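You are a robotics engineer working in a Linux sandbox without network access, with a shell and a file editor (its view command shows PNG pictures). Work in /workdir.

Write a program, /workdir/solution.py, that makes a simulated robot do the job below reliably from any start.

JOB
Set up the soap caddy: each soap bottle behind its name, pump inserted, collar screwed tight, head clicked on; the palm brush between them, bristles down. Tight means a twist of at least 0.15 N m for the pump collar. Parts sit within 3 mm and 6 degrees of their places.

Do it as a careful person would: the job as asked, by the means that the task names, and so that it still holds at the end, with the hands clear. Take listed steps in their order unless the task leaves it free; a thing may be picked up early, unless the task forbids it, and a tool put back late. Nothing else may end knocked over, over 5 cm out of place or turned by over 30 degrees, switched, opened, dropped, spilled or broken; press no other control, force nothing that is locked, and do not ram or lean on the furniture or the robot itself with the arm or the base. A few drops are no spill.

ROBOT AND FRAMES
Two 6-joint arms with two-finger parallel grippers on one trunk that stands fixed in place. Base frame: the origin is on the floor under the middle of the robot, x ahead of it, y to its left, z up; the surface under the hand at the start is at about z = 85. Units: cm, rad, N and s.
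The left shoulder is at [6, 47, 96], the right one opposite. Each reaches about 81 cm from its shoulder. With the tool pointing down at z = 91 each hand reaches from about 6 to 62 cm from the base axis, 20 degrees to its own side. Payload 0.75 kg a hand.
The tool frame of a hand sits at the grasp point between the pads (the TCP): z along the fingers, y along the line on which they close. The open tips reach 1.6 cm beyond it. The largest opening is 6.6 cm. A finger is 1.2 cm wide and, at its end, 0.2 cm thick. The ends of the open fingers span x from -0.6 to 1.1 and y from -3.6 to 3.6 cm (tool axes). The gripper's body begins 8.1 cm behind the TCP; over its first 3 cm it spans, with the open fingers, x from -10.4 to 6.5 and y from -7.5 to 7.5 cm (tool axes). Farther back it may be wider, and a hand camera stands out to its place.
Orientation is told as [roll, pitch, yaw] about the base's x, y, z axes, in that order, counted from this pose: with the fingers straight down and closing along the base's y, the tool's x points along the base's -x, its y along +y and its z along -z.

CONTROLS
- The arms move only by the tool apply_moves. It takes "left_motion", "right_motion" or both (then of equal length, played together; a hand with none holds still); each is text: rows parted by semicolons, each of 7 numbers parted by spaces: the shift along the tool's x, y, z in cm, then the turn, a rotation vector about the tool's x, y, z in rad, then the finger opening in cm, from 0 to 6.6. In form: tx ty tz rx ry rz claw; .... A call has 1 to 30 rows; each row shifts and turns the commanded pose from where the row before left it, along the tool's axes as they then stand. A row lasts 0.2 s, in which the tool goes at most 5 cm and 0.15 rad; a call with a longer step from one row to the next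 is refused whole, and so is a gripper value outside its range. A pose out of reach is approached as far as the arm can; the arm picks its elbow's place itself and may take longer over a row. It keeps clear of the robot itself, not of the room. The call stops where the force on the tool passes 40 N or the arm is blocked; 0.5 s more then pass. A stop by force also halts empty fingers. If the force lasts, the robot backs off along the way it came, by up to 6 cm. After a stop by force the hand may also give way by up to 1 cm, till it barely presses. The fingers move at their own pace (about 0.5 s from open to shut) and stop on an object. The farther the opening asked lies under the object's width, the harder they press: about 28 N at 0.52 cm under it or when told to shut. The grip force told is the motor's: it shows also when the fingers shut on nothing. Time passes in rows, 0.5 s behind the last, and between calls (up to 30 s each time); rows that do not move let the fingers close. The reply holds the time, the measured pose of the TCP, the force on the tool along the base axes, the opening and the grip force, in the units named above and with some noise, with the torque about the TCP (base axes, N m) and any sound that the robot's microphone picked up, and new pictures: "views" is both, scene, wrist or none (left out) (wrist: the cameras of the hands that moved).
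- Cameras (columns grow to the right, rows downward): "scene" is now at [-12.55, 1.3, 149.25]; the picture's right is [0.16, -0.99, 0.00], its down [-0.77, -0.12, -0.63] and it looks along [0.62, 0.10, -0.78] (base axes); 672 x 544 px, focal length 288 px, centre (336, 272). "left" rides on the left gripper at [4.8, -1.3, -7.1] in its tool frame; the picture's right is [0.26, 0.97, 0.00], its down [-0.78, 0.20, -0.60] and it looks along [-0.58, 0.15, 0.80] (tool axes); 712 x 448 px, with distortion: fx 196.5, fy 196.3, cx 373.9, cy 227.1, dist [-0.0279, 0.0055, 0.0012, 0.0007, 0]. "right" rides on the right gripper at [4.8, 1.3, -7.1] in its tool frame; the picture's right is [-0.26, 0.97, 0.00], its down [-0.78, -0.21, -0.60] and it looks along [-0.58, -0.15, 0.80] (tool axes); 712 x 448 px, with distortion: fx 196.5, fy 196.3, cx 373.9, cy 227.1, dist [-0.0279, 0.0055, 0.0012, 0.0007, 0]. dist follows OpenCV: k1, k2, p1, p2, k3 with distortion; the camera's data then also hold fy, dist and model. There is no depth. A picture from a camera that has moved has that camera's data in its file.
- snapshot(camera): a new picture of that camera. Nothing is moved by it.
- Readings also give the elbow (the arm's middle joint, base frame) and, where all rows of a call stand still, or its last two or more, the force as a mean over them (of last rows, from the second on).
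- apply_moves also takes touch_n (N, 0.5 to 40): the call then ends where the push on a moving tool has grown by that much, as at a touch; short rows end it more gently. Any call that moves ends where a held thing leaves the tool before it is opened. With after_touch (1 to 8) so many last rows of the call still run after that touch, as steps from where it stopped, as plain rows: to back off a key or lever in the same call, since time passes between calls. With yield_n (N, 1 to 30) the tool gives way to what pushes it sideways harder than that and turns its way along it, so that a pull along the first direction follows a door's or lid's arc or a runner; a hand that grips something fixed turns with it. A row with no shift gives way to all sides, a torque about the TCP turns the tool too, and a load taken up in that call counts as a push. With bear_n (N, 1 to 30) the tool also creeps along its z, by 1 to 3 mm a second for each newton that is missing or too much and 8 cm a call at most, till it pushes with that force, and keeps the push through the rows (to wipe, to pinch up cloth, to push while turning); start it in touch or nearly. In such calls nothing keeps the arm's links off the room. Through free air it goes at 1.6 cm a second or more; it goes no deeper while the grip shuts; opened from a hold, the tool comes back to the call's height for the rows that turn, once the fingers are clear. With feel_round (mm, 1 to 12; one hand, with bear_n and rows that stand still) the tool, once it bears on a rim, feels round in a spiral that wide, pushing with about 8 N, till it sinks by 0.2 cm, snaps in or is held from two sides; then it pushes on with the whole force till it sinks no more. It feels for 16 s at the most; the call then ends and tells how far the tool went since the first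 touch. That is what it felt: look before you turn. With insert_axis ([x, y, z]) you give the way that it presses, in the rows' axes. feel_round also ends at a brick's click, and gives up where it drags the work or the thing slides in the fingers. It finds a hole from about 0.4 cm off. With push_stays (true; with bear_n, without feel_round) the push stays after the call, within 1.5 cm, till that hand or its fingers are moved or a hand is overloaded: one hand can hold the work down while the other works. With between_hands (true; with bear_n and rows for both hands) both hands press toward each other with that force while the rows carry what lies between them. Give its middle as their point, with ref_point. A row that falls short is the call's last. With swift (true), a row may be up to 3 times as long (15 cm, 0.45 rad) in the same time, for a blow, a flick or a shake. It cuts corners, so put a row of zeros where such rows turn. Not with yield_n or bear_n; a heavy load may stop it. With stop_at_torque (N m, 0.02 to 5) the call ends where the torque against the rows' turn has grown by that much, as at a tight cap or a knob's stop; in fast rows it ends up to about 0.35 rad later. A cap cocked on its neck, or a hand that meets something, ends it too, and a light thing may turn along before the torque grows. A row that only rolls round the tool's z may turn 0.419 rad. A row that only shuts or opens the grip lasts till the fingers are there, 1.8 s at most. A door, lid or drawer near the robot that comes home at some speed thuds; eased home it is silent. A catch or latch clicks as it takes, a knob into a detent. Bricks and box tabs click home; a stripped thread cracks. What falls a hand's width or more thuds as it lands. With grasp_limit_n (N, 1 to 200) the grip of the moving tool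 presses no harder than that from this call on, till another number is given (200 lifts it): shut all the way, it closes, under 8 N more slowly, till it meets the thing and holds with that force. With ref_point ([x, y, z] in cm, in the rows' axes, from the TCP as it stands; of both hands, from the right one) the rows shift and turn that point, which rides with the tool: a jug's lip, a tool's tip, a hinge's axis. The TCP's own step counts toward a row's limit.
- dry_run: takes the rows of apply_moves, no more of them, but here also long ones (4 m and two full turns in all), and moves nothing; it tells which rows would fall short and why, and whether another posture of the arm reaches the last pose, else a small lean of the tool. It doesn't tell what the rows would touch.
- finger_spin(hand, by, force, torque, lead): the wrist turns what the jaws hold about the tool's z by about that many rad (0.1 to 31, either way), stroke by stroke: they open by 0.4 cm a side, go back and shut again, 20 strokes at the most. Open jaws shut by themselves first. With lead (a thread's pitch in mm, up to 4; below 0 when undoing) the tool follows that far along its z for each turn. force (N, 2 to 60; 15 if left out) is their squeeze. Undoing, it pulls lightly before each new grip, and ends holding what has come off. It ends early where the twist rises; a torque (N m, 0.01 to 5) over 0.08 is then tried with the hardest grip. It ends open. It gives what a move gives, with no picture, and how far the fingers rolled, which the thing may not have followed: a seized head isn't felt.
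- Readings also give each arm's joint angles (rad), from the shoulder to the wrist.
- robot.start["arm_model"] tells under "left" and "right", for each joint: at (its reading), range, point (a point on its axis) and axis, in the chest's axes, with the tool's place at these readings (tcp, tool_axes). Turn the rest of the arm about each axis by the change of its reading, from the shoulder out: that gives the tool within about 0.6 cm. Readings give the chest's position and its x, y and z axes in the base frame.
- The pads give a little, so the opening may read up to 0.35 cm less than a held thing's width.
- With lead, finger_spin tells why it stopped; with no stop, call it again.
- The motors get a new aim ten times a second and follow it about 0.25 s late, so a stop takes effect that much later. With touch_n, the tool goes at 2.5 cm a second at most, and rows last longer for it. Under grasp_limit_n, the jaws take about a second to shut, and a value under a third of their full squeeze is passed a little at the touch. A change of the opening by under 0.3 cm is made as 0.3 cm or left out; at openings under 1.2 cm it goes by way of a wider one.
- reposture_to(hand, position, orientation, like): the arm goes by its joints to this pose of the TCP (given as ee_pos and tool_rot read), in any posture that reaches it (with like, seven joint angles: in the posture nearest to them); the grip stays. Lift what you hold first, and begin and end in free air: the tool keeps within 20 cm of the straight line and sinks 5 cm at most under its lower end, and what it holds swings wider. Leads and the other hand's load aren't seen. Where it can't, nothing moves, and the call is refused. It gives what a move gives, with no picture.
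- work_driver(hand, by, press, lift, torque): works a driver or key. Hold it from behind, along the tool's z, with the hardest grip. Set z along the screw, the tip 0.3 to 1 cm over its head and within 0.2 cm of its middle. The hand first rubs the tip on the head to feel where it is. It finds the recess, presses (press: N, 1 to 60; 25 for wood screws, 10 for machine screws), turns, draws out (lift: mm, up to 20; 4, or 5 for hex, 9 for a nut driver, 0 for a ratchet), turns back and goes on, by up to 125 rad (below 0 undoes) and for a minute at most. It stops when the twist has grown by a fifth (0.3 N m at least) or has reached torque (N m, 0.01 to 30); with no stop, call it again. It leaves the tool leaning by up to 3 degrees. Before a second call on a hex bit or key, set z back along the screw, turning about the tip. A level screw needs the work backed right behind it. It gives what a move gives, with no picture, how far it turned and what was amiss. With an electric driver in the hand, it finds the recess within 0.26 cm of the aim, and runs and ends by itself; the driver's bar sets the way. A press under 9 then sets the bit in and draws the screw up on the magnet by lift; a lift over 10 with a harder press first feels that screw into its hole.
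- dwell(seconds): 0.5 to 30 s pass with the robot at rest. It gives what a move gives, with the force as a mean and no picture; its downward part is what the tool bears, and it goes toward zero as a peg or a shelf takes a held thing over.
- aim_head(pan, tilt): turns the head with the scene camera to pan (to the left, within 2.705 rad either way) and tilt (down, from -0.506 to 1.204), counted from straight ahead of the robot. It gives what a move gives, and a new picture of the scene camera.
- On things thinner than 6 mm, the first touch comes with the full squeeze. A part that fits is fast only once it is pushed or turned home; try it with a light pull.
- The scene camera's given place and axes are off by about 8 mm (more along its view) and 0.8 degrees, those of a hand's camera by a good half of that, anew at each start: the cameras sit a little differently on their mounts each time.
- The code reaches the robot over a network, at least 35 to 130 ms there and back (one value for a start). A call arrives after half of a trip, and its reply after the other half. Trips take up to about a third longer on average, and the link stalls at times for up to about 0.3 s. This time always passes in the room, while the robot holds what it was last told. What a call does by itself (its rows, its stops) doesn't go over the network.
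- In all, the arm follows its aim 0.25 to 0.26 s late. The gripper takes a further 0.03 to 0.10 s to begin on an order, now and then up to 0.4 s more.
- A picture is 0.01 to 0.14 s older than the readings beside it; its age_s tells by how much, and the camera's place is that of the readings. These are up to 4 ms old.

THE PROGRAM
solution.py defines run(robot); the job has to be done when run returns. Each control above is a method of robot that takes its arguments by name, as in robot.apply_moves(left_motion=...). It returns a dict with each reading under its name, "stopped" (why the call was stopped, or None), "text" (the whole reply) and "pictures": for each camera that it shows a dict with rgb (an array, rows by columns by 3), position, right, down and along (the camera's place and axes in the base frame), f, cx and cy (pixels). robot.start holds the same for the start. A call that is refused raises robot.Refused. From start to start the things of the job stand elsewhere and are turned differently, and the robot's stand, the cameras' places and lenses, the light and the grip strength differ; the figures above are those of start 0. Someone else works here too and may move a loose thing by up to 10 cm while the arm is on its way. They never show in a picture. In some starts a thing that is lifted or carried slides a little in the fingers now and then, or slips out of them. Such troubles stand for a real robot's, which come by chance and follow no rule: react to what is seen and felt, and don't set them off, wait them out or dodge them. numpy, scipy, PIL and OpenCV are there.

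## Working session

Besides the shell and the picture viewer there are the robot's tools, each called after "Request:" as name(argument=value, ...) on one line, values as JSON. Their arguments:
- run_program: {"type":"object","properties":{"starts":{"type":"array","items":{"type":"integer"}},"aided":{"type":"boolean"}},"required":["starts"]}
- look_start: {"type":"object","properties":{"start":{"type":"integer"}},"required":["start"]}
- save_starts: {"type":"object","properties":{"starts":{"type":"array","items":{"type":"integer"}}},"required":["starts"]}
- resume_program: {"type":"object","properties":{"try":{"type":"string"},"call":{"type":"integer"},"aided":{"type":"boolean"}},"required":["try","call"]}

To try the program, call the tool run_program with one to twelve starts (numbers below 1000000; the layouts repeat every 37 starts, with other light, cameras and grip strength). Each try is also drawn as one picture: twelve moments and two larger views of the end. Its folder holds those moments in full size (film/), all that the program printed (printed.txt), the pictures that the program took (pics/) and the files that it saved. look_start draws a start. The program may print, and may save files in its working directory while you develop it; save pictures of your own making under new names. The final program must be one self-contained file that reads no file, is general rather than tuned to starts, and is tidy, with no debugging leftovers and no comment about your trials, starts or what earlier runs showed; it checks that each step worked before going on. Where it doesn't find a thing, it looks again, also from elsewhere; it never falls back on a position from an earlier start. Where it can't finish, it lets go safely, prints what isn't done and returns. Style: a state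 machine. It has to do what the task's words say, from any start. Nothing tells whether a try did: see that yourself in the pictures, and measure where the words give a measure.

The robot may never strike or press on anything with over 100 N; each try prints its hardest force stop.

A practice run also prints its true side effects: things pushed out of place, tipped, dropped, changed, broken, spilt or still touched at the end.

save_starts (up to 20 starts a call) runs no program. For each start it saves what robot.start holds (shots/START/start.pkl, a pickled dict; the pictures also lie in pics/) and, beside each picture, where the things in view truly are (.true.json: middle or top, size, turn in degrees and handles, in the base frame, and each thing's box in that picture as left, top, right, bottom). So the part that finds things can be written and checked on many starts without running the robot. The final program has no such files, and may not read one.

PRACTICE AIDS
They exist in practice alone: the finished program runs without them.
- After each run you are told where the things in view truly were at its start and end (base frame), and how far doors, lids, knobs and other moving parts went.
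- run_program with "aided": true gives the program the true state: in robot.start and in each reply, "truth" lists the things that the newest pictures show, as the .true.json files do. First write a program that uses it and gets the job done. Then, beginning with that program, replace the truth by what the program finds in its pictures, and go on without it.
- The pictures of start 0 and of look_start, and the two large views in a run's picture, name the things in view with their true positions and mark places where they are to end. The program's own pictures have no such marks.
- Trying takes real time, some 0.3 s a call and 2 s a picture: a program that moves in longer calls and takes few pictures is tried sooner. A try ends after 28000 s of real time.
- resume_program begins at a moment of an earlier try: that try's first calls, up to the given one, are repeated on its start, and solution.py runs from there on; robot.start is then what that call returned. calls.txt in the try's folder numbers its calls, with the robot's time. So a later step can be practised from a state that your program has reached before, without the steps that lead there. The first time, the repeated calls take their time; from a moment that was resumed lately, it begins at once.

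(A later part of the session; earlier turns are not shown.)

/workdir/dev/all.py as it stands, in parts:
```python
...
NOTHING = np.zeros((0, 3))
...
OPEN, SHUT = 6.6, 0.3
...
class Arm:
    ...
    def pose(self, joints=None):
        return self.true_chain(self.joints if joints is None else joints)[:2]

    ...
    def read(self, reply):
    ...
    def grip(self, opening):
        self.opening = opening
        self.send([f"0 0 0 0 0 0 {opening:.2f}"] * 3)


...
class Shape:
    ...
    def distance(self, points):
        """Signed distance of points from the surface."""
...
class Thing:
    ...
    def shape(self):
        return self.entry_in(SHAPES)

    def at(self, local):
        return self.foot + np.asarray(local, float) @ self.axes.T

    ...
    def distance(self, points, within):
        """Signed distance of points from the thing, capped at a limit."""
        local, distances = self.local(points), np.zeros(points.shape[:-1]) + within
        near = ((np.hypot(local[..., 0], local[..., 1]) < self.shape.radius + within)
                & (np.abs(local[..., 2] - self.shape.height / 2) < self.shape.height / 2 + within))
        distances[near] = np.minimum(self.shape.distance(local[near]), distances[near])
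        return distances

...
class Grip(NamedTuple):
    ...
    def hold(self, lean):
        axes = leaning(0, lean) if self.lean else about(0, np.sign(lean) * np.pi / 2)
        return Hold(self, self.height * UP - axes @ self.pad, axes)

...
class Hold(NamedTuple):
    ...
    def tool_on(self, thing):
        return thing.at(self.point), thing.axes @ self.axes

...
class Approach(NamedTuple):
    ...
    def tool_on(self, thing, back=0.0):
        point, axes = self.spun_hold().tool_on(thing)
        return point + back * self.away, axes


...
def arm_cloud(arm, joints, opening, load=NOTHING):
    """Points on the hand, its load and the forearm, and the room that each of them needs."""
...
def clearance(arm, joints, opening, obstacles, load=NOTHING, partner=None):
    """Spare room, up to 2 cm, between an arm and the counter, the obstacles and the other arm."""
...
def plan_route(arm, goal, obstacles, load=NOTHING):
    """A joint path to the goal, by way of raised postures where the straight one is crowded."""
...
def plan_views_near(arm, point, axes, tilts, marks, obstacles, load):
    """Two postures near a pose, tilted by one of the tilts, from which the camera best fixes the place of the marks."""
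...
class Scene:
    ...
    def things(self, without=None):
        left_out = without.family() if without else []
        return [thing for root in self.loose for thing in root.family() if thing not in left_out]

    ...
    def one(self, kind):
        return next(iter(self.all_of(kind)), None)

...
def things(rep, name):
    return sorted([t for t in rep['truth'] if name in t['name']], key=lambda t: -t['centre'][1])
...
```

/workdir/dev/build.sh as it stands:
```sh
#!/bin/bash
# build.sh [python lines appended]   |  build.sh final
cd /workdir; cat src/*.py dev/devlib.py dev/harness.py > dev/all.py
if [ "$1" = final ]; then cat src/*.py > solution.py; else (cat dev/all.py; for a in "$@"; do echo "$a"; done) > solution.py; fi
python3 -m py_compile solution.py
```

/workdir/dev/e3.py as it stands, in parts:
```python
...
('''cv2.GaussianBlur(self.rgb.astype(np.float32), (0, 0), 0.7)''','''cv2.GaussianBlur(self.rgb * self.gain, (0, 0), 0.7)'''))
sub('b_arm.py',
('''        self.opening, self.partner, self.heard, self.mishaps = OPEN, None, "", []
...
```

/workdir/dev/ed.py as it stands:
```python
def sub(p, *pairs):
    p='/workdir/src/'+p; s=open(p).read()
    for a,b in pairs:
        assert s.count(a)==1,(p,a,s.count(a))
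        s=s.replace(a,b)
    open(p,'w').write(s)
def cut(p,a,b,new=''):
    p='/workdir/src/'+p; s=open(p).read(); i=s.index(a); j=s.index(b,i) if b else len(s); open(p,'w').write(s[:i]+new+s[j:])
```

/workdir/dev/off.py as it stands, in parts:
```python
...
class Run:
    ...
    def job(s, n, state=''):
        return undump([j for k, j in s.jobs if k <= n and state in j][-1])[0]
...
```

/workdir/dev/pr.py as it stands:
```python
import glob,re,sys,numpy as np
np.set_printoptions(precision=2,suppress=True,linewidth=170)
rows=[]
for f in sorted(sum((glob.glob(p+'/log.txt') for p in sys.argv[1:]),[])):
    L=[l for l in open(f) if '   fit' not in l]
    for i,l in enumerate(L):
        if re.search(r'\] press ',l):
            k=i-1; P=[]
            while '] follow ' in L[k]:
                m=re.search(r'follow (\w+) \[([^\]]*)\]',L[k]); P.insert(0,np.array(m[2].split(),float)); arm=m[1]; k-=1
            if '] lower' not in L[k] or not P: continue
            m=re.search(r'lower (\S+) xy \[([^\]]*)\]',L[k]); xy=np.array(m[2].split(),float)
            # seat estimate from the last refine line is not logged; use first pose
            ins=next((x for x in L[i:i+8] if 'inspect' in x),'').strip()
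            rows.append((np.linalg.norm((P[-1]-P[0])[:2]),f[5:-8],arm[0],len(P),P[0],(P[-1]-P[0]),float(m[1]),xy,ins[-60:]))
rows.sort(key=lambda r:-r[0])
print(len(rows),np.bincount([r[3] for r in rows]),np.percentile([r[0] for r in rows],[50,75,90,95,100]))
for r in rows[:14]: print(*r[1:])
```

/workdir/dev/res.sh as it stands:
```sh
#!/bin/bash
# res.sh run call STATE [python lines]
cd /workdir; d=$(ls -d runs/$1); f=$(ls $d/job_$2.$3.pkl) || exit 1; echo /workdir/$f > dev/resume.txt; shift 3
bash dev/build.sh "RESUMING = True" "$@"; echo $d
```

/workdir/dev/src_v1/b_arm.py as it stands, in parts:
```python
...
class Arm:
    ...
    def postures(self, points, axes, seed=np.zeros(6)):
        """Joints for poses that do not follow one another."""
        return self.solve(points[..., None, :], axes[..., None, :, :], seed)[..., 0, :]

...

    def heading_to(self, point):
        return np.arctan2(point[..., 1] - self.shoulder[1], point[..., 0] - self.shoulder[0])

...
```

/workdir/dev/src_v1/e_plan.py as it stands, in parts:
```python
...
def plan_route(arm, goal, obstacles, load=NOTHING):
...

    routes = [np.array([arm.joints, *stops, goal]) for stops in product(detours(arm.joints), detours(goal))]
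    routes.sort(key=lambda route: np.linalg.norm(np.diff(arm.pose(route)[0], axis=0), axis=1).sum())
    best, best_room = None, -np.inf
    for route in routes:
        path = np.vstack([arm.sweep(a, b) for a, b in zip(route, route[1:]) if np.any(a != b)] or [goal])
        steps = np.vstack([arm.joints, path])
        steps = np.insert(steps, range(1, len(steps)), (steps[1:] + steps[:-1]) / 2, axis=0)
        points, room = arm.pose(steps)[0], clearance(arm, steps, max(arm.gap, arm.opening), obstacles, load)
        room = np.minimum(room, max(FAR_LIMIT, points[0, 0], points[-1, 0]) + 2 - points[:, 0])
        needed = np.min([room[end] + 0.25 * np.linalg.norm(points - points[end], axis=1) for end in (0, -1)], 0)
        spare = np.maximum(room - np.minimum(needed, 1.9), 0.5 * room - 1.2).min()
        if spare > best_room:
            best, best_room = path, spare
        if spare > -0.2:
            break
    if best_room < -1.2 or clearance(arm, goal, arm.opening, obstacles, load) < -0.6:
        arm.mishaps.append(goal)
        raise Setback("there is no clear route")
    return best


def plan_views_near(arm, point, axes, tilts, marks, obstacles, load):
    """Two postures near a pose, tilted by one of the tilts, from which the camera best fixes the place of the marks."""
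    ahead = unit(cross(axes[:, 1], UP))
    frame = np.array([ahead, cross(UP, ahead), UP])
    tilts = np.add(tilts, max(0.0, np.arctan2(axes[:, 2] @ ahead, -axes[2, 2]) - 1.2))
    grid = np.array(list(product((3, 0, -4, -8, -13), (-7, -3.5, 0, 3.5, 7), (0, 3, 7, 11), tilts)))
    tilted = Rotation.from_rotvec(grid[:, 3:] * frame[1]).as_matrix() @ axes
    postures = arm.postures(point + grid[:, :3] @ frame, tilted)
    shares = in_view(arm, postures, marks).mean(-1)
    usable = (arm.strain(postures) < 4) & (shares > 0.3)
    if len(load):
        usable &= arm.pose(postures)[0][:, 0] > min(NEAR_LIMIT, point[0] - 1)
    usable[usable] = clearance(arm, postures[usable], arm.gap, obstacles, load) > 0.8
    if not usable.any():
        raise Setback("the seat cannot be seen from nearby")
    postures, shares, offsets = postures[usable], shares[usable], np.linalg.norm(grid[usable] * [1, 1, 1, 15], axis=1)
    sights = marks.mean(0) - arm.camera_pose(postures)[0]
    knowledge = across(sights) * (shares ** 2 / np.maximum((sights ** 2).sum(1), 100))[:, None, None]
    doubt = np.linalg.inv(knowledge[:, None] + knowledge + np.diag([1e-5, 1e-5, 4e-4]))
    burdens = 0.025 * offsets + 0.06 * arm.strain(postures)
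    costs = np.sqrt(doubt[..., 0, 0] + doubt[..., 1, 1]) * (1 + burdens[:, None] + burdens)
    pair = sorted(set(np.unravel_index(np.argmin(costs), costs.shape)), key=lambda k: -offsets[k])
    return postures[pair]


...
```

Request:
run_program(starts=[13,11,32,16,34,14,21,18], aided=true)

```text
start 13: the program ran to its end; ended at 971 s after 593 calls; force stops 0; side effects: none; picture: runs/046_start13/film.png
truly, at the start (base frame, cm): soap caddy middle [50.2, 7.6, 86.5], turned -95.0 degrees; dish soap bottle middle [41.4, 33.4, 90.8], turned 25.0 degrees; pump insert middle [54.5, -11.1, 91.9], turned -103.0 degrees; hand soap bottle middle [51.2, 24.8, 90.8], turned -90.0 degrees; pump insert middle [53.2, -16.6, 91.9], turned -103.0 degrees; palm brush middle [37.8, -16.3, 88.7], turned 32.0 degrees; pump collar middle [36.2, 12.4, 85.9], turned 179.0 degrees; pump head middle [39.4, 2.3, 86.1], turned 64.0 degrees; pump collar middle [41.8, 17.6, 85.9], turned 74.0 degrees; pump head middle [40.6, -9.0, 86.1], turned -171.0 degrees; pump stand middle [53.9, -13.8, 89.7], turned -103.0 degrees
truly, at the end (base frame, cm): soap caddy middle [50.1, 7.4, 86.5], turned -96.0 degrees; dish soap bottle middle [50.8, 14.9, 91.6], turned 14.0 degrees; pump insert middle [50.9, 15.0, 94.9], turned -78.0 degrees; hand soap bottle middle [49.4, -0.2, 91.6], turned -111.0 degrees; pump insert middle [49.4, -0.1, 94.9], turned -118.0 degrees; palm brush middle [50.2, 7.3, 89.5], turned 82.0 degrees; pump collar middle [49.4, -0.2, 97.1], turned 150.0 degrees; pump head middle [52.0, 14.6, 100.9], turned 70.0 degrees; pump collar middle [50.8, 14.9, 97.1], turned 70.0 degrees; pump head middle [48.8, 0.9, 100.9], turned -150.0 degrees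; sink stopper middle [64.0, 40.0, 86.9], turned -90.0 degrees; scrubbing brush middle [65.7, 28.1, 89.2], turned -20.0 degrees
truly, parts that move: rice cooker heat dial turns from 210 (shut) to 0 (open) degrees: 210 at the start, 210 to 210 on the way, 210 at the end; left store cupboard door turns from 0 (shut) to 108 (open) degrees: 0 at the start, 0 to 0 on the way, 0 at the end; right store cupboard door turns from 0 (shut) to 108 (open) degrees: 0 at the start, 0 to 0 on the way, 0 at the end

start 11: the program ran to its end; ended at 940 s after 543 calls; force stops 0; side effects: none; picture: runs/046_start11/film.png
truly, at the start (base frame, cm): soap caddy middle [44.3, -1.3, 86.5], turned -92.0 degrees; dish soap bottle middle [40.3, 31.8, 90.8], turned 50.0 degrees; pump insert middle [46.5, -21.5, 91.9], turned -68.0 degrees; hand soap bottle middle [46.2, 15.9, 90.8], turned -69.0 degrees; pump insert middle [48.5, -26.7, 91.9], turned -68.0 degrees; palm brush middle [33.0, -19.5, 88.7], turned 24.0 degrees; pump collar middle [32.8, 7.6, 85.9], turned -87.0 degrees; pump head middle [34.4, -3.6, 86.1], turned -100.0 degrees; pump collar middle [35.7, 17.7, 85.9], turned 137.0 degrees; pump head middle [32.2, -11.2, 86.1], turned -68.0 degrees; pump stand middle [47.5, -24.1, 89.7], turned -68.0 degrees; scrubbing brush middle [60.7, 23.1, 89.2], turned -20.0 degrees
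truly, at the end (base frame, cm): soap caddy middle [44.3, -1.4, 86.5], turned -92.0 degrees; dish soap bottle middle [44.5, 6.1, 91.6], turned 17.0 degrees; pump insert middle [44.4, 6.1, 94.9], turned -128.0 degrees; hand soap bottle middle [43.9, -8.9, 91.6], turned -95.0 degrees; pump insert middle [43.8, -9.0, 94.9], turned -40.0 degrees; palm brush middle [44.3, -1.3, 89.5], turned 77.0 degrees; pump collar middle [44.5, 6.1, 97.1], turned -90.0 degrees; pump head middle [43.5, 6.9, 100.9], turned -131.0 degrees; pump collar middle [43.9, -8.9, 97.1], turned -161.0 degrees; pump head middle [43.1, -9.9, 100.9], turned -40.0 degrees; pump stand middle [47.4, -24.2, 89.7], turned -68.0 degrees; sink stopper middle [59.0, 35.0, 86.9], turned -90.0 degrees; scrubbing brush middle [60.7, 23.1, 89.2], turned -20.0 degrees
truly, parts that move: rice cooker heat dial turns from 210 (shut) to 0 (open) degrees: 210 at the start, 210 to 210 on the way, 210 at the end; left store cupboard door turns from 0 (shut) to 108 (open) degrees: 0 at the start, 0 to 0 on the way, 0 at the end; right store cupboard door turns from 0 (shut) to 108 (open) degrees: 0 at the start, 0 to 0 on the way, 0 at the end

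start 32: the program ran to its end; ended at 964 s after 584 calls; force stops 0; side effects: none; picture: runs/046_start32/film.png
truly, at the start (base frame, cm): soap caddy middle [45.2, 1.4, 86.5], turned -84.0 degrees; dish soap bottle middle [31.9, 24.9, 90.8], turned -80.0 degrees; pump insert middle [45.7, -18.9, 91.9], turned -95.0 degrees; hand soap bottle middle [42.2, 19.7, 90.8], turned 4.0 degrees; pump insert middle [45.2, -24.5, 91.9], turned -95.0 degrees; palm brush middle [33.7, -15.2, 88.7], turned 34.0 degrees; pump collar middle [31.2, 9.8, 85.9], turned -109.0 degrees; pump head middle [32.4, -2.7, 86.1], turned -79.0 degrees; pump collar middle [32.2, 16.7, 85.9], turned -65.0 degrees; pump head middle [33.1, -8.5, 86.1], turned -87.0 degrees; pump stand middle [45.5, -21.7, 89.7], turned -95.0 degrees; scrubbing brush middle [60.7, 23.1, 89.2], turned -20.0 degrees; rice cooker heat dial middle [73.3, -21.0, 90.2], turned to 210.0 degrees (shut 210.0, open 0.0); dish cloth middle [66.2, -3.2, 85.3], its own corners [[52.5, 9.0, 85.5], [53.8, -15.9, 85.3], [78.8, -14.9, 85.5], [77.7, 10.0, 85.4]], 100% lying open
truly, at the end (base frame, cm): soap caddy middle [45.1, 1.3, 86.5], turned -83.0 degrees; dish soap bottle middle [44.1, 8.8, 91.6], turned -82.0 degrees; pump insert middle [44.1, 8.7, 94.9], turned 21.0 degrees; hand soap bottle middle [46.1, -6.2, 91.6], turned 7.0 degrees; pump insert middle [46.1, -6.2, 94.9], turned -88.0 degrees; palm brush middle [45.2, 1.3, 89.5], turned 123.0 degrees; pump collar middle [44.1, 8.8, 97.1], turned -101.0 degrees; pump head middle [43.2, 9.5, 100.9], turned -131.0 degrees; pump collar middle [46.1, -6.2, 97.1], turned -104.0 degrees; pump head middle [45.5, -7.2, 100.9], turned -31.0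 degrees; pump stand middle [45.5, -21.7, 89.7], turned -96.0 degrees; sink stopper middle [59.0, 35.0, 86.9], turned -90.0 degrees; scrubbing brush middle [60.7, 23.1, 89.2], turned -20.0 degrees
truly, parts that move: rice cooker heat dial turns from 210 (shut) to 0 (open) degrees: 210 at the start, 210 to 210 on the way, 210 at the end; left store cupboard door turns from 0 (shut) to 108 (open) degrees: 0 at the start, 0 to 0 on the way, 0 at the end; right store cupboard door turns from 0 (shut) to 108 (open) degrees: 0 at the start, 0 to 0 on the way, 0 at the end

start 16: the program ran to its end; ended at 1014 s after 594 calls; force stops 0; side effects: none; picture: runs/046_start16/film.png
truly, at the start (base frame, cm): soap caddy middle [50.7, 4.3, 86.5], turned -104.0 degrees; dish soap bottle middle [40.5, 43.9, 90.8], turned 73.0 degrees; pump insert middle [56.9, -16.3, 91.9], turned -115.0 degrees; hand soap bottle middle [50.4, 21.7, 90.8], turned -98.0 degrees; pump insert middle [54.5, -21.4, 91.9], turned -115.0 degrees; palm brush middle [45.2, -14.6, 88.7], turned -10.0 degrees; pump collar middle [37.6, 16.2, 85.9], turned 154.0 degrees; pump head middle [36.9, 4.3, 86.1], turned -65.0 degrees; pump collar middle [42.1, 28.3, 85.9], turned 61.0 degrees; pump head middle [40.2, -4.5, 86.1], turned -88.0 degrees; pump stand middle [55.7, -18.9, 89.7], turned -115.0 degrees; scrubbing brush middle [65.7, 28.1, 89.2], turned -20.0 degrees; sink stopper middle [64.0, 40.0, 86.9], turned -90.0 degrees
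truly, at the end (base frame, cm): soap caddy middle [50.6, 4.3, 86.5], turned -104.0 degrees; dish soap bottle middle [52.5, 11.5, 91.6], turned 44.0 degrees; pump insert middle [48.7, -3.1, 94.9], turned -95.0 degrees; hand soap bottle middle [48.7, -3.1, 91.6], turned -141.0 degrees; pump insert middle [52.6, 11.5, 94.9], turned -62.0 degrees; palm brush middle [50.7, 4.2, 89.5], turned -51.0 degrees; pump collar middle [52.5, 11.5, 97.1], turned 137.0 degrees; pump head middle [51.7, 12.3, 100.8], turned -131.0 degrees; pump collar middle [48.7, -3.1, 97.1], turned 130.0 degrees; pump head middle [47.9, -4.0, 100.9], turned -40.0 degrees; pump stand middle [55.5, -18.8, 89.7], turned -115.0 degrees; sink stopper middle [64.0, 40.0, 86.9], turned -90.0 degrees; scrubbing brush middle [65.7, 28.1, 89.2], turned -20.0 degrees
truly, parts that move: rice cooker heat dial turns from 210 (shut) to 0 (open) degrees: 210 at the start, 210 to 210 on the way, 210 at the end; left store cupboard door turns from 0 (shut) to 108 (open) degrees: 0 at the start, 0 to 0 on the way, 0 at the end; right store cupboard door turns from 0 (shut) to 108 (open) degrees: 0 at the start, 0 to 0 on the way, 0 at the end

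start 34: the program ran to its end; ended at 989 s after 592 calls; force stops 0; side effects: none; picture: runs/046_start34/film.png
truly, at the start (base frame, cm): soap caddy middle [44.8, 9.1, 86.5], turned -88.0 degrees; dish soap bottle middle [40.0, 43.8, 90.8], turned 88.0 degrees; pump insert middle [41.7, -9.7, 91.9], turned -70.0 degrees; hand soap bottle middle [40.6, 32.6, 90.8], turned -108.0 degrees; pump insert middle [43.5, -15.0, 91.9], turned -70.0 degrees; palm brush middle [57.8, -10.0, 88.7], turned 14.0 degrees; pump collar middle [31.4, 14.8, 85.9], turned -84.0 degrees; pump head middle [34.5, 6.9, 86.1], turned -96.0 degrees; pump collar middle [32.2, 21.8, 85.9], turned -90.0 degrees; pump head middle [30.8, -4.7, 86.1], turned -5.0 degrees; scrubbing brush middle [60.7, 33.1, 89.2], turned -20.0 degrees; pump stand middle [42.6, -12.3, 89.7], turned -70.0 degrees; dish cloth middle [66.2, 6.8, 85.3], its own corners [[52.5, 19.0, 85.5], [53.8, -5.9, 85.3], [78.8, -4.9, 85.5], [77.7, 20.0, 85.4]], 100% lying open
truly, at the end (base frame, cm): soap caddy middle [44.7, 9.3, 86.5], turned -88.0 degrees; dish soap bottle middle [44.4, 16.8, 91.6], turned 60.0 degrees; pump insert middle [44.5, 16.8, 94.9], turned -27.0 degrees; hand soap bottle middle [45.0, 1.9, 91.6], turned -131.0 degrees; pump insert middle [45.0, 1.8, 94.9], turned -62.0 degrees; palm brush middle [44.8, 9.4, 89.5], turned -53.0 degrees; pump collar middle [44.4, 16.8, 97.1], turned -73.0 degrees; pump head middle [43.3, 17.2, 100.9], turned -110.0 degrees; pump collar middle [45.0, 1.9, 97.1], turned 125.0 degrees; pump head middle [45.8, 0.9, 100.8], turned 42.0 degrees; scrubbing brush middle [60.7, 33.1, 89.2], turned -20.0 degrees; sink stopper middle [59.0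, 45.0, 86.9], turned -90.0 degrees; pump stand middle [42.3, -12.3, 89.7], turned -73.0 degrees
truly, parts that move: rice cooker heat dial turns from 210 (shut) to 0 (open) degrees: 210 at the start, 210 to 210 on the way, 210 at the end; left store cupboard door turns from 0 (shut) to 108 (open) degrees: 0 at the start, 0 to 0 on the way, 0 at the end; right store cupboard door turns from 0 (shut) to 108 (open) degrees: 0 at the start, 0 to 0 on the way, 0 at the end

start 14: the program ran to its end; ended at 1080 s after 652 calls; force stops 1, the hardest at 43 N; side effects: none; picture: runs/046_start14/film.png
truly, at the start (base frame, cm): soap caddy middle [57.7, 0.6, 86.5], turned -92.0 degrees; dish soap bottle middle [52.2, 33.7, 90.8], turned -64.0 degrees; pump insert middle [47.9, -15.9, 91.9], turned -69.0 degrees; hand soap bottle middle [54.5, 19.7, 90.8], turned -105.0 degrees; pump insert middle [49.9, -21.1, 91.9], turned -69.0 degrees; palm brush middle [73.5, -25.2, 88.7], turned 178.0 degrees; pump collar middle [40.6, 8.8, 85.9], turned -96.0 degrees; pump head middle [46.2, -1.8, 86.1], turned -178.0 degrees; pump collar middle [46.1, 12.5, 85.9], turned -165.0 degrees; pump head middle [48.9, -8.3, 86.1], turned -102.0 degrees; pump stand middle [48.9, -18.5, 89.7], turned -69.0 degrees
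truly, at the end (base frame, cm): soap caddy middle [57.8, 0.5, 86.5], turned -91.0 degrees; dish soap bottle middle [58.0, 8.1, 91.6], turned -63.0 degrees; pump insert middle [58.0, 8.1, 94.9], turned -42.0 degrees; hand soap bottle middle [57.6, -7.1, 91.6], turned -88.0 degrees; pump insert middle [57.7, -7.1, 94.9], turned 40.0 degrees; palm brush middle [57.9, 0.6, 89.5], turned -171.0 degrees; pump collar middle [57.6, -7.1, 97.1], turned -73.0 degrees; pump head middle [57.2, 9.0, 100.9], turned -140.0 degrees; pump collar middle [58.0, 8.1, 97.1], turned 105.0 degrees; pump head middle [57.1, -8.1, 100.9], turned -29.0 degrees; pump stand middle [50.3, -16.7, 89.7], turned -70.0 degrees
truly, parts that move: rice cooker heat dial turns from 210 (shut) to 0 (open) degrees: 210 at the start, 210 to 210 on the way, 210 at the end; left store cupboard door turns from 0 (shut) to 108 (open) degrees: 0 at the start, 0 to 0 on the way, 0 at the end; right store cupboard door turns from 0 (shut) to 108 (open) degrees: 0 at the start, 0 to 0 on the way, 0 at the end
Setback in PICK: stopped in row 21 (right hand): the force on the tool passed its limit at 43 N (the readings are from after the stop); the commanded pose is now the measured one

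start 21: the program ran to its end; ended at 977 s after 568 calls; force stops 0; side effects: none; picture: runs/046_start21/film.png
truly, at the start (base frame, cm): soap caddy middle [50.0, 1.1, 86.5], turned -105.0 degrees; dish soap bottle middle [45.2, 30.4, 90.8], turned 35.0 degrees; pump insert middle [53.4, -21.1, 91.9], turned -89.0 degrees; hand soap bottle middle [37.7, 21.3, 90.8], turned -102.0 degrees; pump insert middle [53.5, -26.7, 91.9], turned -89.0 degrees; palm brush middle [41.5, -20.1, 88.7], turned -72.0 degrees; pump collar middle [37.2, 6.7, 85.9], turned -135.0 degrees; pump head middle [36.5, -0.9, 86.1], turned -83.0 degrees; pump collar middle [45.7, 18.6, 85.9], turned 106.0 degrees; pump head middle [39.4, -7.3, 86.1], turned -83.0 degrees
truly, at the end (base frame, cm): soap caddy middle [49.9, 0.9, 86.5], turned -104.0 degrees; dish soap bottle middle [51.8, 8.1, 91.6], turned 16.0 degrees; pump insert middle [48.1, -6.4, 94.9], turned -69.0 degrees; hand soap bottle middle [48.1, -6.4, 91.6], turned -3.0 degrees; pump insert middle [51.8, 8.2, 94.9], turned -80.0 degrees; palm brush middle [50.0, 0.9, 89.5], turned -122.0 degrees; pump collar middle [51.8, 8.1, 97.1], turned -156.0 degrees; pump head middle [50.9, 9.0, 100.9], turned -132.0 degrees; pump collar middle [48.1, -6.4, 97.1], turned 172.0 degrees; pump head middle [47.3, -7.3, 100.9], turned -39.0 degrees; pump stand middle [53.5, -24.0, 89.7], turned -89.0 degrees; sink stopper middle [64.0, 35.0, 86.9], turned -90.0 degrees
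truly, parts that move: rice cooker heat dial turns from 210 (shut) to 0 (open) degrees: 210 at the start, 210 to 210 on the way, 210 at the end; left store cupboard door turns from 0 (shut) to 108 (open) degrees: 0 at the start, 0 to 0 on the way, 0 at the end; right store cupboard door turns from 0 (shut) to 108 (open) degrees: 0 at the start, 0 to 0 on the way, 0 at the end

start 18: the program ran to its end; ended at 1116 s after 683 calls; force stops 0; side effects: none; picture: runs/046_start18/film.png
truly, at the start (base frame, cm): soap caddy middle [53.1, 12.8, 86.5], turned -89.0 degrees; dish soap bottle middle [49.8, 39.9, 90.8], turned -17.0 degrees; pump insert middle [53.5, -11.3, 91.9], turned -101.0 degrees; hand soap bottle middle [55.1, 30.6, 90.8], turned -65.0 degrees; pump insert middle [52.5, -16.8, 91.9], turned -101.0 degrees; palm brush middle [43.3, -12.7, 88.7], turned -95.0 degrees; pump collar middle [43.5, 17.7, 85.9], turned -92.0 degrees; pump head middle [43.0, 9.2, 86.1], turned -66.0 degrees; pump collar middle [43.0, 30.1, 85.9], turned -57.0 degrees; pump head middle [43.7, -2.1, 86.1], turned -85.0 degrees; pump stand middle [53.0, -14.0, 89.7], turned -101.0 degrees
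truly, at the end (base frame, cm): soap caddy middle [53.1, 12.8, 86.5], turned -89.0 degrees; dish soap bottle middle [53.1, 20.3, 91.6], turned -44.0 degrees; pump insert middle [53.1, 20.4, 94.9], turned -77.0 degrees; hand soap bottle middle [53.2, 5.3, 91.6], turned -98.0 degrees; pump insert middle [53.2, 5.4, 94.9], turned -103.0 degrees; palm brush middle [53.2, 12.8, 89.5], turned -16.0 degrees; pump collar middle [53.1, 20.3, 97.1], turned -110.0 degrees; pump head middle [52.0, 20.8, 100.9], turned -111.0 degrees; pump collar middle [53.2, 5.3, 97.1], turned -151.0 degrees; pump head middle [52.2, 6.0, 100.9], turned -120.0 degrees; pump stand middle [53.0, -14.2, 89.7], turned -101.0 degrees
truly, parts that move: rice cooker heat dial turns from 210 (shut) to 0 (open) degrees: 210 at the start, 210 to 210 on the way, 210 at the end; left store cupboard door turns from 0 (shut) to 108 (open) degrees: 0 at the start, 0 to 0 on the way, 0 at the end; right store cupboard door turns from 0 (shut) to 108 (open) degrees: 0 at the start, 0 to 0 on the way, 0 at the end
```

```bash
cd /workdir; cp dev/final_v1.py solution.py; for d in runs/046*; do echo $d; grep -A16 "SEAT seat the head" $d/log.txt | grep "\] press\|inspect\|SETB" | cut -c1-110; done; python3 dev/pr.py 'runs/046*' | head -5
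```

```text
runs/046_start11
  [466] press True F [ 0.   0.1 -1.4] off [0.048 0.1   0.067] 0.018
  [471] inspect [0.69 0.  ] head:2.4,-2.6,0.2 y1
  [502] press True F [-2.4 -3.  -2.8] off [-0.005 -0.027  0.295] 0.017
  [507] inspect [0.63 0.34] head:1.7,-1.4,-0.6 y-0
runs/046_start13
  [520] press True F [-1.   0.1  1.4] off [-0.014  0.101  0.014] 0.01
  [525] inspect [0.79 0.  ] head:0.2,2.7,-0.3 y0
  [554] press True F [-2.   0.6 -1.4] off [0.095 0.07  0.149] 0.02
  [559] inspect [0.71 0.1 ] head:0.0,5.3,0.0 y0
runs/046_start14
  [575] press True F [ 5.7 -3.8  0.6] off [ 0.153 -0.096  0.366] 0.005
  [580] inspect [0.55 0.17] head:-0.9,3.4,-0.6 y-0 t2
  SETBACK stopped in row 21 (right hand): the force on the tool passed its limit at 43 N (the readings are fro
  [614] press True F [-2.  -1.4  0. ] off [ 0.118 -0.079  0.106] 0.006
  [619] inspect [0.68 0.13] head:0.8,4.9,-0.8 y-1
runs/046_start16
  [509] press True F [ 4.2 -3.   0.3] off [ 0.159 -0.08   0.571] 0.006
  [514] inspect [0.65 0.19] head:-5.9,2.6,0.6 y2 t3
  [549] press True F [-0.7 -1.7 -1.7] off [-0.144 -0.103  0.112] 0.012
  [554] inspect [0.63 0.19] head:-4.7,0.4,-0.2 y1 t2
runs/046_start18
  [594] press True F [ 0.3 -0.1  2.1] off [-0.051  0.05   0.143] 0.01
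  [599] inspect [0.79 0.09] head:0.9,0.1,-0.6 y1
  [633] press True F [-1.5  1.   0.2] off [-0.012  0.     0.179] 0.013
  [638] inspect [0.66 0.14] head:0.4,-1.0,-0.6 y0
runs/046_start21
  [489] press True F [ 0.3  0.6 -0.7] off [0.031 0.073 0.046] 0.015
  [494] inspect [0.67 0.06] head:-0.8,1.9,-0.3 y2
  [523] press True F [1.4 0.5 0. ] off [ 0.062 -0.005  0.083] 0.013
  [528] inspect [0.65 0.12] head:-0.8,2.4,0.3 y-1
runs/046_start32
  [509] press True F [-0.1 -0.3  1.6] off [-0.005  0.064  0.12 ] 0.008
  [514] inspect [0.58 0.21] head:-5.1,4.2,-0.4 y1
  [545] press True F [ 1.7  0.8 -1.1] off [0.088 0.043 0.107] 0.011
  [550] inspect [0.62 0.15] head:-5.4,5.2,-0.5 y1
runs/046_start34
  [512] press True F [ 1.8 -1.2  2.1] off [-0.075  0.119  0.071] 0.008
  [517] inspect [ 0.71 -0.02] head:-0.6,-0.3,-0.9 y0
  [551] press True F [ 1.4 -3.6  2.4] off [0.011 0.142 0.222] 0.019
  [556] inspect [0.7  0.14] head:-2.2,0.2,-1.1 y-2
16 [ 0  0 14  2] [0.04 0.09 0.13 0.13 0.13]
046_start32 r 2 [ 45.74  -5.59 102.27] [-0.09 -0.1  -0.48] 0.72 [0.26 0.18] [550] inspect [0.62 0.15] head:-5.4,5.2,-0.5 y1
046_start14 r 3 [ 57.51  -6.76 102.37] [-0.09 -0.1  -0.5 ] 0.73 [0.22 0.13] [619] inspect [0.68 0.13] head:0.8,4.9,-0.8 y-1
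046_start16 r 3 [ 48.03  -3.13 102.26] [-0.09 -0.08 -0.51] 0.62 [0.4  0.36] [554] inspect [0.63 0.19] head:-4.7,0.4,-0.2 y1 t2
046_start16 l 2 [ 51.9   11.73 102.48] [ 0.1   0.   -0.63] 0.96 [ 0.01 -0.05] [514] inspect [0.65 0.19] head:-5.9,2.6,0.6 y2 t3
```

```bash
cd /workdir; f=runs/046_start14/log.txt; grep -B9 -A12 "SETBACK" $f | cut -c1-330; cat dev/off.py | head -30
```

```text
  [575] press True F [ 5.7 -3.8  0.6] off [ 0.153 -0.096  0.366] 0.005
[575] LET_GO seat the head of the dish bottle t=957.1 cpu=56
  [577] grip left 4.2 4.18
  [580] inspect [0.55 0.17] head:-0.9,3.4,-0.6 y-0 t2
[580] SURVEY seat the head of the dish bottle t=962.7 cpu=56
  [582] stock caddy:0.3,3.8,-0.5 y1 dish bottle:-1.9,2.5,-0.5 insert:-1.3,3.2,-0.6 collar:-1.3,3.2,-0.6 head:-0.9,3.4,-0.6 y-0 t2 hand bottle:1.7,4.8,-0.5 insert:1.8,3.8,-0.5 collar:1.8,4.7,-0.5 stand:1.8,3.9,0.3 y1 brush:10.4,4.1,0.0 head:-3.8,7.1,0.0 y12 
[582] CHOOSE seat the head of the dish bottle t=None cpu=57
[582] PLAN seat the head of the hand bottle t=None cpu=57
[582] PICK seat the head of the hand bottle t=None cpu=57
  SETBACK stopped in row 21 (right hand): the force on the tool passed its limit at 43 N (the readings are from after the stop); the commanded pose is now the measured one ['pick:2000', 'grasp:2011', 'watch:1771', 'go:1686', 'travel:431', 'new:2420', 'follow:423', 'send:390', 'call:368', 'note:364']
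[583] RECOVER seat the head of the hand bottle t=971.9 cpu=57
[583] SURVEY seat the head of the hand bottle t=971.9 cpu=57
  [585] stock caddy:0.3,3.8,-0.5 y1 dish bottle:-1.9,2.5,-0.5 insert:-1.3,3.2,-0.6 collar:-1.3,3.2,-0.6 head:-0.9,3.4,-0.6 y-0 t2 hand bottle:1.7,4.8,-0.5 insert:1.8,3.8,-0.5 collar:1.8,4.7,-0.5 stand:-11.2,-15.1,0.3 y2 brush:10.4,4.1,0.0 head:-3.8,7.1,0.0 y12 
[585] CHOOSE seat the head of the hand bottle t=None cpu=58
[585] PLAN seat the head of the hand bottle t=None cpu=58
[585] PICK seat the head of the hand bottle t=None cpu=58
  [587] locate True 1 head:2.2,3.8,0.5 y12
  [589] locate True 2 head:1.2,3.5,0.8 y0
  [592] locate True 3 head:1.1,3.5,0.9 y-0
  [594] grip right 0 2.3
[596] CARRY seat the head of the hand bottle t=994.9 cpu=59
  [598] hold 2.3 True head:1.5,3.6,1.3 y0 tilt 0.8
import sys, glob; sys.path.insert(0, '/workdir/dev')
from all import *
import all as A
class Run:
    def __init__(s, name, start='*'):
        s.dir = glob.glob(f'/workdir/runs/{int(name):03d}_start{start}')[0]; s.rec = load_rec(s.dir); s.first = 0
        js = sorted(glob.glob(s.dir + '/job_*.pkl'), key=os.path.getmtime); s.jobs = [(int(os.path.basename(j)[4:].split('.')[0]), j) for j in js]
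        s.by = {e[0]: e for e in s.rec}
    def job(s, n, state=''):
        return undump([j for k, j in s.jobs if k <= n and state in j][-1])[0]
    def reply(s, n): return rec_reply(s.by[n])
    def view(s, job, n):
        rep = s.reply(n); cam = list(rep['pictures'])[0]
        if cam == 'scene':
            v = View(rep['pictures']['scene']); v.position, v.axes = job.head_camera or (v.position, v.axes); return v
        for a in job.arms: a.read(rep)
        return job.arms[cam == 'right'].view_in(rep)
    def looks(s, a=0, b=10**9): return [e[0] for e in s.rec if e[3]['pictures'] and a <= e[0] <= b and e[0]]
def overlay(v, things, scale=1.0, gam=.7, mask=True):
    im = (255 * (v.rgb / 255.) ** gam).astype(np.uint8)[..., ::-1].copy()
    if mask: im[v.free < .5] = im[v.free < .5] * .6 + [50, 0, 0]
    im = cv2.resize(im, None, fx=scale, fy=scale, interpolation=cv2.INTER_CUBIC if scale > 1 else cv2.INTER_AREA)
    for t in things:
        p = t.outline(v, [o for o in things if o is not t])[0]
        if not len(p): continue
        p = p[v.sees(p)] if len(p) else p
        if not len(p): continue
        for a, b in (v.project(p) + .5) * scale - .5: cv2.circle(im, (int(a * 16), int(b * 16)), 12, (0, 0, 255), -1, cv2.LINE_AA, 4)
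    return im
def trace(r, j, name, a, b, ref=np.zeros(3)):
```

```bash
cd /workdir; cat > dev/hit.py <<'E'
from off import *
r=Run(46,14); j=r.job(582,'PICK'); arm=j.way.arm
n,name,kw,rep=r.by[583]; print(rep['text'][:700]); rows=kw['right_motion'].split(';'); print(len(rows))
print('start joints',arm.joints,arm.pose()[0])
part=j.part; way=j.way; arm.opening=way.hold.grip.opening
skin=part.shape.skin; marks=part.at(skin[(skin[:,2]>part.shape.height-3.4)])
ps=plan_views_near(arm,*way.tool_on(part,5.0),(0,.33,.66),marks,j.scene.things(),NOTHING)
path=plan_route(arm,ps[0],j.scene.things())
print('goal',ps[0],arm.pose(ps[0])[0],len(path))
stand=j.scene.one('stand')
for k,q in enumerate(path):
    cloud,needs=arm_cloud(arm,q,OPEN); d=stand.distance(cloud,20)-needs
    print(k,q.round(2),arm.pose(q)[0].round(1),'room %.1f stand %.1f at'%(clearance(arm,q,OPEN,j.scene.things()),d.min()),((cloud[d.argmin()]-arm.pose(q)[0])@arm.pose(q)[1]).round(1), 'low %.1f'%(cloud[:,2]-needs).min())
arm.read(rep); print('after',arm.joints,arm.pose()[0])
E
cd dev && python3 hit.py
```

```text
Traceback (most recent call last):
  File "/workdir/dev/hit.py", line 2, in <module>
    r=Run(46,14); j=r.job(582,'PICK'); arm=j.way.arm
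                    ~~~~~^^^^^^^^^^^^
  File "/workdir/dev/off.py", line 10, in job
    return undump([j for k, j in s.jobs if k <= n and state in j][-1])[0]
           ~~~~~~^^^^^^^^^^^^^^^^^^^^^^^^^^^^^^^^^^^^^^^^^^^^^^^^^^^^^
  File "/workdir/dev/all.py", line 2402, in undump
    u = _U(open(path, 'rb')); u.robot = robot; return u.load()
                                                      ~~~~~~^^
AttributeError: Can't get attribute 'Refused' on <module '__main__' from '/workdir/dev/hit.py'>
```

```bash
cd /workdir/dev; sed -i '1a class Refused(Exception): pass' hit.py; python3 hit.py
```

```text
clock: 971.9
left_ee_pos: [32.92, 42.34, 115.85]
left_tool_rot: [-0.024, -0.335, -0.145]
left_wrist_force: [-0.7, 0.3, -0.5]
left_ft_torque: [-0.02, -0.05, -0.02]
left_finger_gap: 4.18
left_finger_force: 0.0
left_joint angles: [0.157, -0.454, 0.0, 1.716, 0.019, 1.545, 0.01]
left_elbow: [-1.71, 48.21, 125.62]
right_ee_pos: [48.39, -14.7, 95.92]
right_tool_rot: [0.063, -0.595, -0.407]
right_wrist_force: [-1.6, -2.3, 3.7]
right_ft_torque: [0.09, -0.06, 0.0]
right_finger_gap: 4.17
right_finger_force: 0.0
right_joint angles: [0.843, 0.459, 0.0, 1.374, -0.606, 1.114, 1.45]
right_elbow: [18.41, -33.1, 120.19]
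right joints allow a turn about the tool's z of: [1.571, -4.363]
chest position: [-0.02, 0
21
start joints [ 0.143 -0.46   1.718  0.033  1.592 -0.023] [ 32.381 -42.342 116.109]
goal [ 0.852  0.521  1.444 -0.559  1.082  1.466] [ 46.277 -14.044  90.387] 21
0 [ 0.14 -0.42  1.59  0.03  1.68 -0.02] [ 32.7 -42.3 118.8] room 2.0 stand 15.5 at [  0.  -0. -20.] low 116.8
1 [ 0.14 -0.38  1.47  0.03  1.76 -0.02] [ 32.8 -42.3 121.4] room 2.0 stand 15.5 at [  0.  -0. -20.] low 119.4
2 [ 0.14 -0.34  1.34  0.03  1.85 -0.02] [ 32.7 -42.3 123.8] room 2.0 stand 15.5 at [  0.   0. -20.] low 121.8
3 [ 0.14 -0.3   1.22  0.03  1.94 -0.01] [ 32.4 -42.3 126.1] room 2.0 stand 15.5 at [  0.  -0. -20.] low 122.4
4 [ 0.19 -0.25  1.23 -0.    1.89  0.08] [ 34.6 -41.3 124.7] room 2.0 stand 15.5 at [  0.   0. -20.] low 122.5
5 [ 0.24 -0.2   1.24 -0.04  1.84  0.17] [ 36.7 -40.1 123.1] room 2.0 stand 15.5 at [  0.  -0. -20.] low 121.1
6 [ 0.28 -0.15  1.24 -0.08  1.79  0.27] [ 38.7 -38.7 121.4] room 2.0 stand 15.5 at [  0.   0. -20.] low 119.5
7 [ 0.33 -0.1   1.25 -0.11  1.74  0.36] [ 40.5 -37.2 119.7] room 2.0 stand 15.5 at [  0.  -0. -20.] low 117.7
8 [ 0.38 -0.05  1.26 -0.15  1.69  0.45] [ 42.1 -35.5 117.8] room 2.0 stand 15.5 at [  0.  -0. -20.] low 115.8
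9 [ 0.43  0.    1.27 -0.19  1.64  0.55] [ 43.5 -33.7 115.9] room 2.0 stand 15.5 at [  0.   0. -20.] low 113.8
10 [ 0.47  0.06  1.28 -0.23  1.59  0.64] [ 44.7 -31.7 113.8] room 2.0 stand 15.5 at [  0.   0. -20.] low 111.7
11 [ 0.52  0.11  1.29 -0.26  1.54  0.73] [ 45.7 -29.7 111.7] room 2.0 stand 15.5 at [  0.   0. -20.] low 109.6
12 [ 0.57  0.16  1.3  -0.3   1.49  0.83] [ 46.5 -27.6 109.6] room 2.0 stand 13.2 at [0.9 3.6 1.6] low 107.4
13 [ 0.62  0.21  1.31 -0.34  1.44  0.92] [ 47.1 -25.4 107.4] room 2.0 stand 10.8 at [0.9 3.6 1.6] low 105.2
14 [ 0.66  0.26  1.32 -0.37  1.4   1.01] [ 47.4 -23.1 105.1] room 2.0 stand 8.5 at [0.9 3.6 1.6] low 102.9
15 [ 0.71  0.31  1.33 -0.41  1.35  1.11] [ 47.5 -20.9 102.7] room 2.0 stand 6.2 at [0.9 3.6 1.6] low 100.6
16 [ 0.76  0.36  1.34 -0.45  1.3   1.2 ] [ 47.3 -18.6 100.3] room 2.0 stand 3.8 at [0.9 3.6 1.6] low 98.2
17 [ 0.8   0.41  1.35 -0.49  1.25  1.29] [ 46.9 -16.3  97.9] room 1.4 stand 1.4 at [0.9 3.6 1.6] low 95.8
18 [ 0.85  0.46  1.36 -0.52  1.2   1.39] [ 46.3 -14.   95.4] room 0.5 stand 0.5 at [-0.4 -3.3  1.6] low 93.4
19 [ 0.85  0.49  1.4  -0.54  1.14  1.43] [ 46.3 -14.   92.9] room 0.9 stand 0.9 at [-0.3  3.3  1.6] low 90.9
20 [ 0.85  0.52  1.44 -0.56  1.08  1.47] [ 46.3 -14.   90.4] room 0.9 stand 0.9 at [-0.4  3.3  1.6] low 88.4
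after [ 0.843  0.46   1.374 -0.606  1.114  1.45 ] [ 48.244 -13.744  96.244]
```

```bash
cd /workdir/dev; cat >> hit.py <<'E'
j=r.job(582,'PICK'); arm=j.way.arm
print([round(float(clearance(arm,q,4.2,j.scene.things())),1) for q in path[14:]])
# the same path with the waist trailing by one row
for lag in (0.5,1,1.5):
    k=np.arange(14,20.01,.25); P=np.array([[np.interp(x-(lag if c==0 else 0),range(len(path)),path[:,c]) for c in range(6)] for x in k])
    print(lag,clearance(arm,P,4.2,j.scene.things()).min().round(2))
E
python3 hit.py | tail -4; cd ..; grep -n "path = np.vstack(\[arm.sweep" -B3 -A14 src/e_plan.py | head -5
```

```text
[2.0, 2.0, 2.0, 1.4, -0.3, 0.0, -0.0]
0.5 -0.41
1 -0.44
1.5 -0.44
214-    routes.sort(key=lambda route: np.linalg.norm(np.diff(arm.pose(route)[0], axis=0), axis=1).sum())
215-    best, best_room = None, -np.inf
216-    for route in routes:
217:        path = np.vstack([arm.sweep(a, b) for a, b in zip(route, route[1:]) if np.any(a != b)] or [goal])
218-        steps = np.vstack([arm.joints, path])
```

```bash
cd /workdir; grep -n "arm.gap\|\.partner\.gap" src/e_plan.py; python3 - <<'E'
import sys; sys.path.insert(0,'dev')
from ed import sub
sub('b_arm.py',
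('''    def heading_to(self, point):''','''    def span(self):
        """How far apart the fingers will be in the next motion: as ordered, or as what they hold keeps them."""
        return self.opening or self.gap

    def heading_to(self, point):'''))
sub('e_plan.py',
('clearance(arm, steps, max(arm.gap, arm.opening), obstacles, load)','clearance(arm, steps, arm.span(), obstacles, load)'),
('clearance(arm, goal, arm.opening, obstacles, load)','clearance(arm, goal, arm.span(), obstacles, load)'),
('clearance(arm, postures[usable], arm.gap, obstacles, load)','clearance(arm, postures[usable], arm.span(), obstacles, load)'))
E
bash dev/res.sh 046_start14 582 PICK "VERBOSE = False" "STOP = lambda job, st: st is State.SURVEY"
```

```text
126:    other, other_needs = partner or arm_cloud(arm.partner, arm.partner.joints, arm.partner.gap)
220:        points, room = arm.pose(steps)[0], clearance(arm, steps, max(arm.gap, arm.opening), obstacles, load)
246:    usable[usable] = clearance(arm, postures[usable], arm.gap, obstacles, load) > 0.8
runs/046_start14
```

Request:
resume_program(try="046_start14", call=582, aided=true)

```text
start 14: the program ran to its end; ended at 1031 s after 50 calls; force stops 0; side effects: none; picture: runs/047_start14/film.png
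truly, at the start (base frame, cm): soap caddy middle [57.7, 0.6, 86.5], turned -92.0 degrees; dish soap bottle middle [52.2, 33.7, 90.8], turned -64.0 degrees; pump insert middle [47.9, -15.9, 91.9], turned -69.0 degrees; hand soap bottle middle [54.5, 19.7, 90.8], turned -105.0 degrees; pump insert middle [49.9, -21.1, 91.9], turned -69.0 degrees; palm brush middle [73.5, -25.2, 88.7], turned 178.0 degrees; pump collar middle [40.6, 8.8, 85.9], turned -96.0 degrees; pump head middle [46.2, -1.8, 86.1], turned -178.0 degrees; pump collar middle [46.1, 12.5, 85.9], turned -165.0 degrees; pump head middle [48.9, -8.3, 86.1], turned -102.0 degrees; pump stand middle [48.9, -18.5, 89.7], turned -69.0 degrees
truly, at the end (base frame, cm): soap caddy middle [57.8, 0.5, 86.5], turned -91.0 degrees; dish soap bottle middle [58.0, 8.1, 91.6], turned -63.0 degrees; pump insert middle [58.0, 8.1, 94.9], turned -42.0 degrees; hand soap bottle middle [57.7, -7.1, 91.6], turned -88.0 degrees; pump insert middle [57.7, -7.0, 94.9], turned 40.0 degrees; palm brush middle [73.5, -25.2, 88.7], turned 178.0 degrees; pump collar middle [57.7, -7.1, 97.1], turned -73.0 degrees; pump head middle [57.2, 9.0, 100.9], turned -140.0 degrees; pump collar middle [58.0, 8.1, 97.1], turned 105.0 degrees; pump head middle [57.1, -8.1, 100.9], turned -29.0 degrees; pump stand middle [48.9, -18.5, 89.7], turned -69.0 degrees; dish cloth middle [76.2, -3.2, 85.3], its own corners [[62.5, 9.0, 85.5], [63.8, -15.9, 85.3], [88.8, -14.9, 85.5], [87.7, 10.0, 85.4]], 100% lying open; rice cooker heat dial middle [83.3, -21.0, 90.2], turned to 210.0 degrees (shut 210.0, open 0.0); scrubbing brush middle [70.7, 23.1, 89.2], turned -20.0 degrees; rice cooker lid middle [96.3, -21.0, 106.5], turned -90.0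 degrees
truly, parts that move: rice cooker heat dial turns from 210 (shut) to 0 (open) degrees: 210 at the start, 210 to 210 on the way, 210 at the end; left store cupboard door turns from 0 (shut) to 108 (open) degrees: 0 at the start, 0 to 0 on the way, 0 at the end; right store cupboard door turns from 0 (shut) to 108 (open) degrees: 0 at the start, 0 to 0 on the way, 0 at the end
```

```bash
cd /workdir; cut -c1-130 runs/047*/log.txt | grep -v "follow\|hold" | head -20; bash dev/build.sh final; python3 dev/lint.py | tail -5; diff dev/final_v1.py solution.py
```

```text
[582] PICK seat the head of the hand bottle t=965.8 cpu=0
  [584] locate False 1 head:-3.8,7.1,0.0 y12
  [586] locate True 2 head:0.8,3.6,0.5 y-0
  [589] locate True 3 head:1.0,3.5,0.6 y0
  [594] grip right 0 2.28
[596] CARRY seat the head of the hand bottle t=986.6 cpu=1
  [598] locate True 1 caddy:0.3,3.8,-0.5 y1 hand bottle:0.7,4.5,-0.6 insert:1.7,4.6,0.2
  [600] locate True 2 caddy:0.3,6.1,-0.6 y0 hand bottle:1.0,5.2,-0.7 insert:1.7,4.8,0.1
[600] SEAT seat the head of the hand bottle t=995.8 cpu=2
  [602] refine insert:1.8,4.8,0.1
  [613] lower 1.36 xy [0.529 0.028] F [1.8 1.6 9.5]
  [616] refine insert:0.9,4.6,0.1
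  [623] lower 0.75 xy [0.222 0.103] F [1.  1.9 5.9]
  [627] press True F [-0.6 -0.4  1.1] off [0.126 0.028 0.079] 0.017
[627] LET_GO seat the head of the hand bottle t=1025.3 cpu=3
  [629] grip right 4.2 4.18
  [632] inspect [0.67 0.11] head:1.2,5.0,0.1 y-1
[632] SURVEY seat the head of the hand bottle t=1030.8 cpu=3
end [632] t=1030.8 cpu=3
unused local in_use spare_parts
unused local fallen_first plan
unused local hold lambda
unused local pivot gauge
long [] lines 2291
312a313,316
>     def span(self):
>         """How far apart the fingers will be in the next motion: as ordered, or as what they hold keeps them."""
>         return self.opening or self.gap
> 
1157c1161
<         points, room = arm.pose(steps)[0], clearance(arm, steps, max(arm.gap, arm.opening), obstacles, load)
---
>         points, room = arm.pose(steps)[0], clearance(arm, steps, arm.span(), obstacles, load)
1165c1169
<     if best_room < -1.2 or clearance(arm, goal, arm.opening, obstacles, load) < -0.6:
---
>     if best_room < -1.2 or clearance(arm, goal, arm.span(), obstacles, load) < -0.6:
1183c1187
<     usable[usable] = clearance(arm, postures[usable], arm.gap, obstacles, load) > 0.8
---
>     usable[usable] = clearance(arm, postures[usable], arm.span(), obstacles, load) > 0.8
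1553c1557
< CLICK_PUSHES = (15, 20, 25, 30, 35)
---
> CLICK_PUSHES = (10, 15, 20, 25, 30)
1708,1709c1712,1714
<     def press(self, arm):
<         """Bear down harder and harder till a snap is heard."""
---
>     def press(self, arm, point, axes):
>         """Bear down over a point harder and harder till a snap is heard. End over it, so the bottle is left upright."""
>         arm.relax()
1712,1713c1717,1720
<                 point, axes = arm.pose()
<                 arm.follow(arm.line(point, axes, arm.goal).repeat(2, 0), rest=2, touching=True, push=push)
---
>                 aim = np.r_[point[:2], arm.pose(arm.goal)[0][2] - 0.15]
>                 arm.follow(arm.line(aim, axes, arm.goal).repeat(2, 0), rest=2, touching=True, push=push)
>         arm.relax()
>         arm.settle(np.r_[point[:2], arm.pose()[0][2]], axes, 0.25, 1.0, 3)
2118c2125
<                 part.fast = bool(base) and part.kind == "head" and self.press(arm)
---
>                 part.fast = bool(base) and part.kind == "head" and self.press(arm, point, axes)
2144c2151
<         if base and (score < 0.22 or rise > 1.3):
---
>         if base and not part.fast and (score < 0.22 or rise > 1.3):
2239c2246
<         head.fast = self.press(arm)
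---
>         head.fast = self.press(arm, *arm.pose())
```

```bash
cd /workdir; cp solution.py dev/final_v2.py; md5sum solution.py
```

```text
b6353a8e4d40dc627c8743d2c7913a2e  solution.py
```

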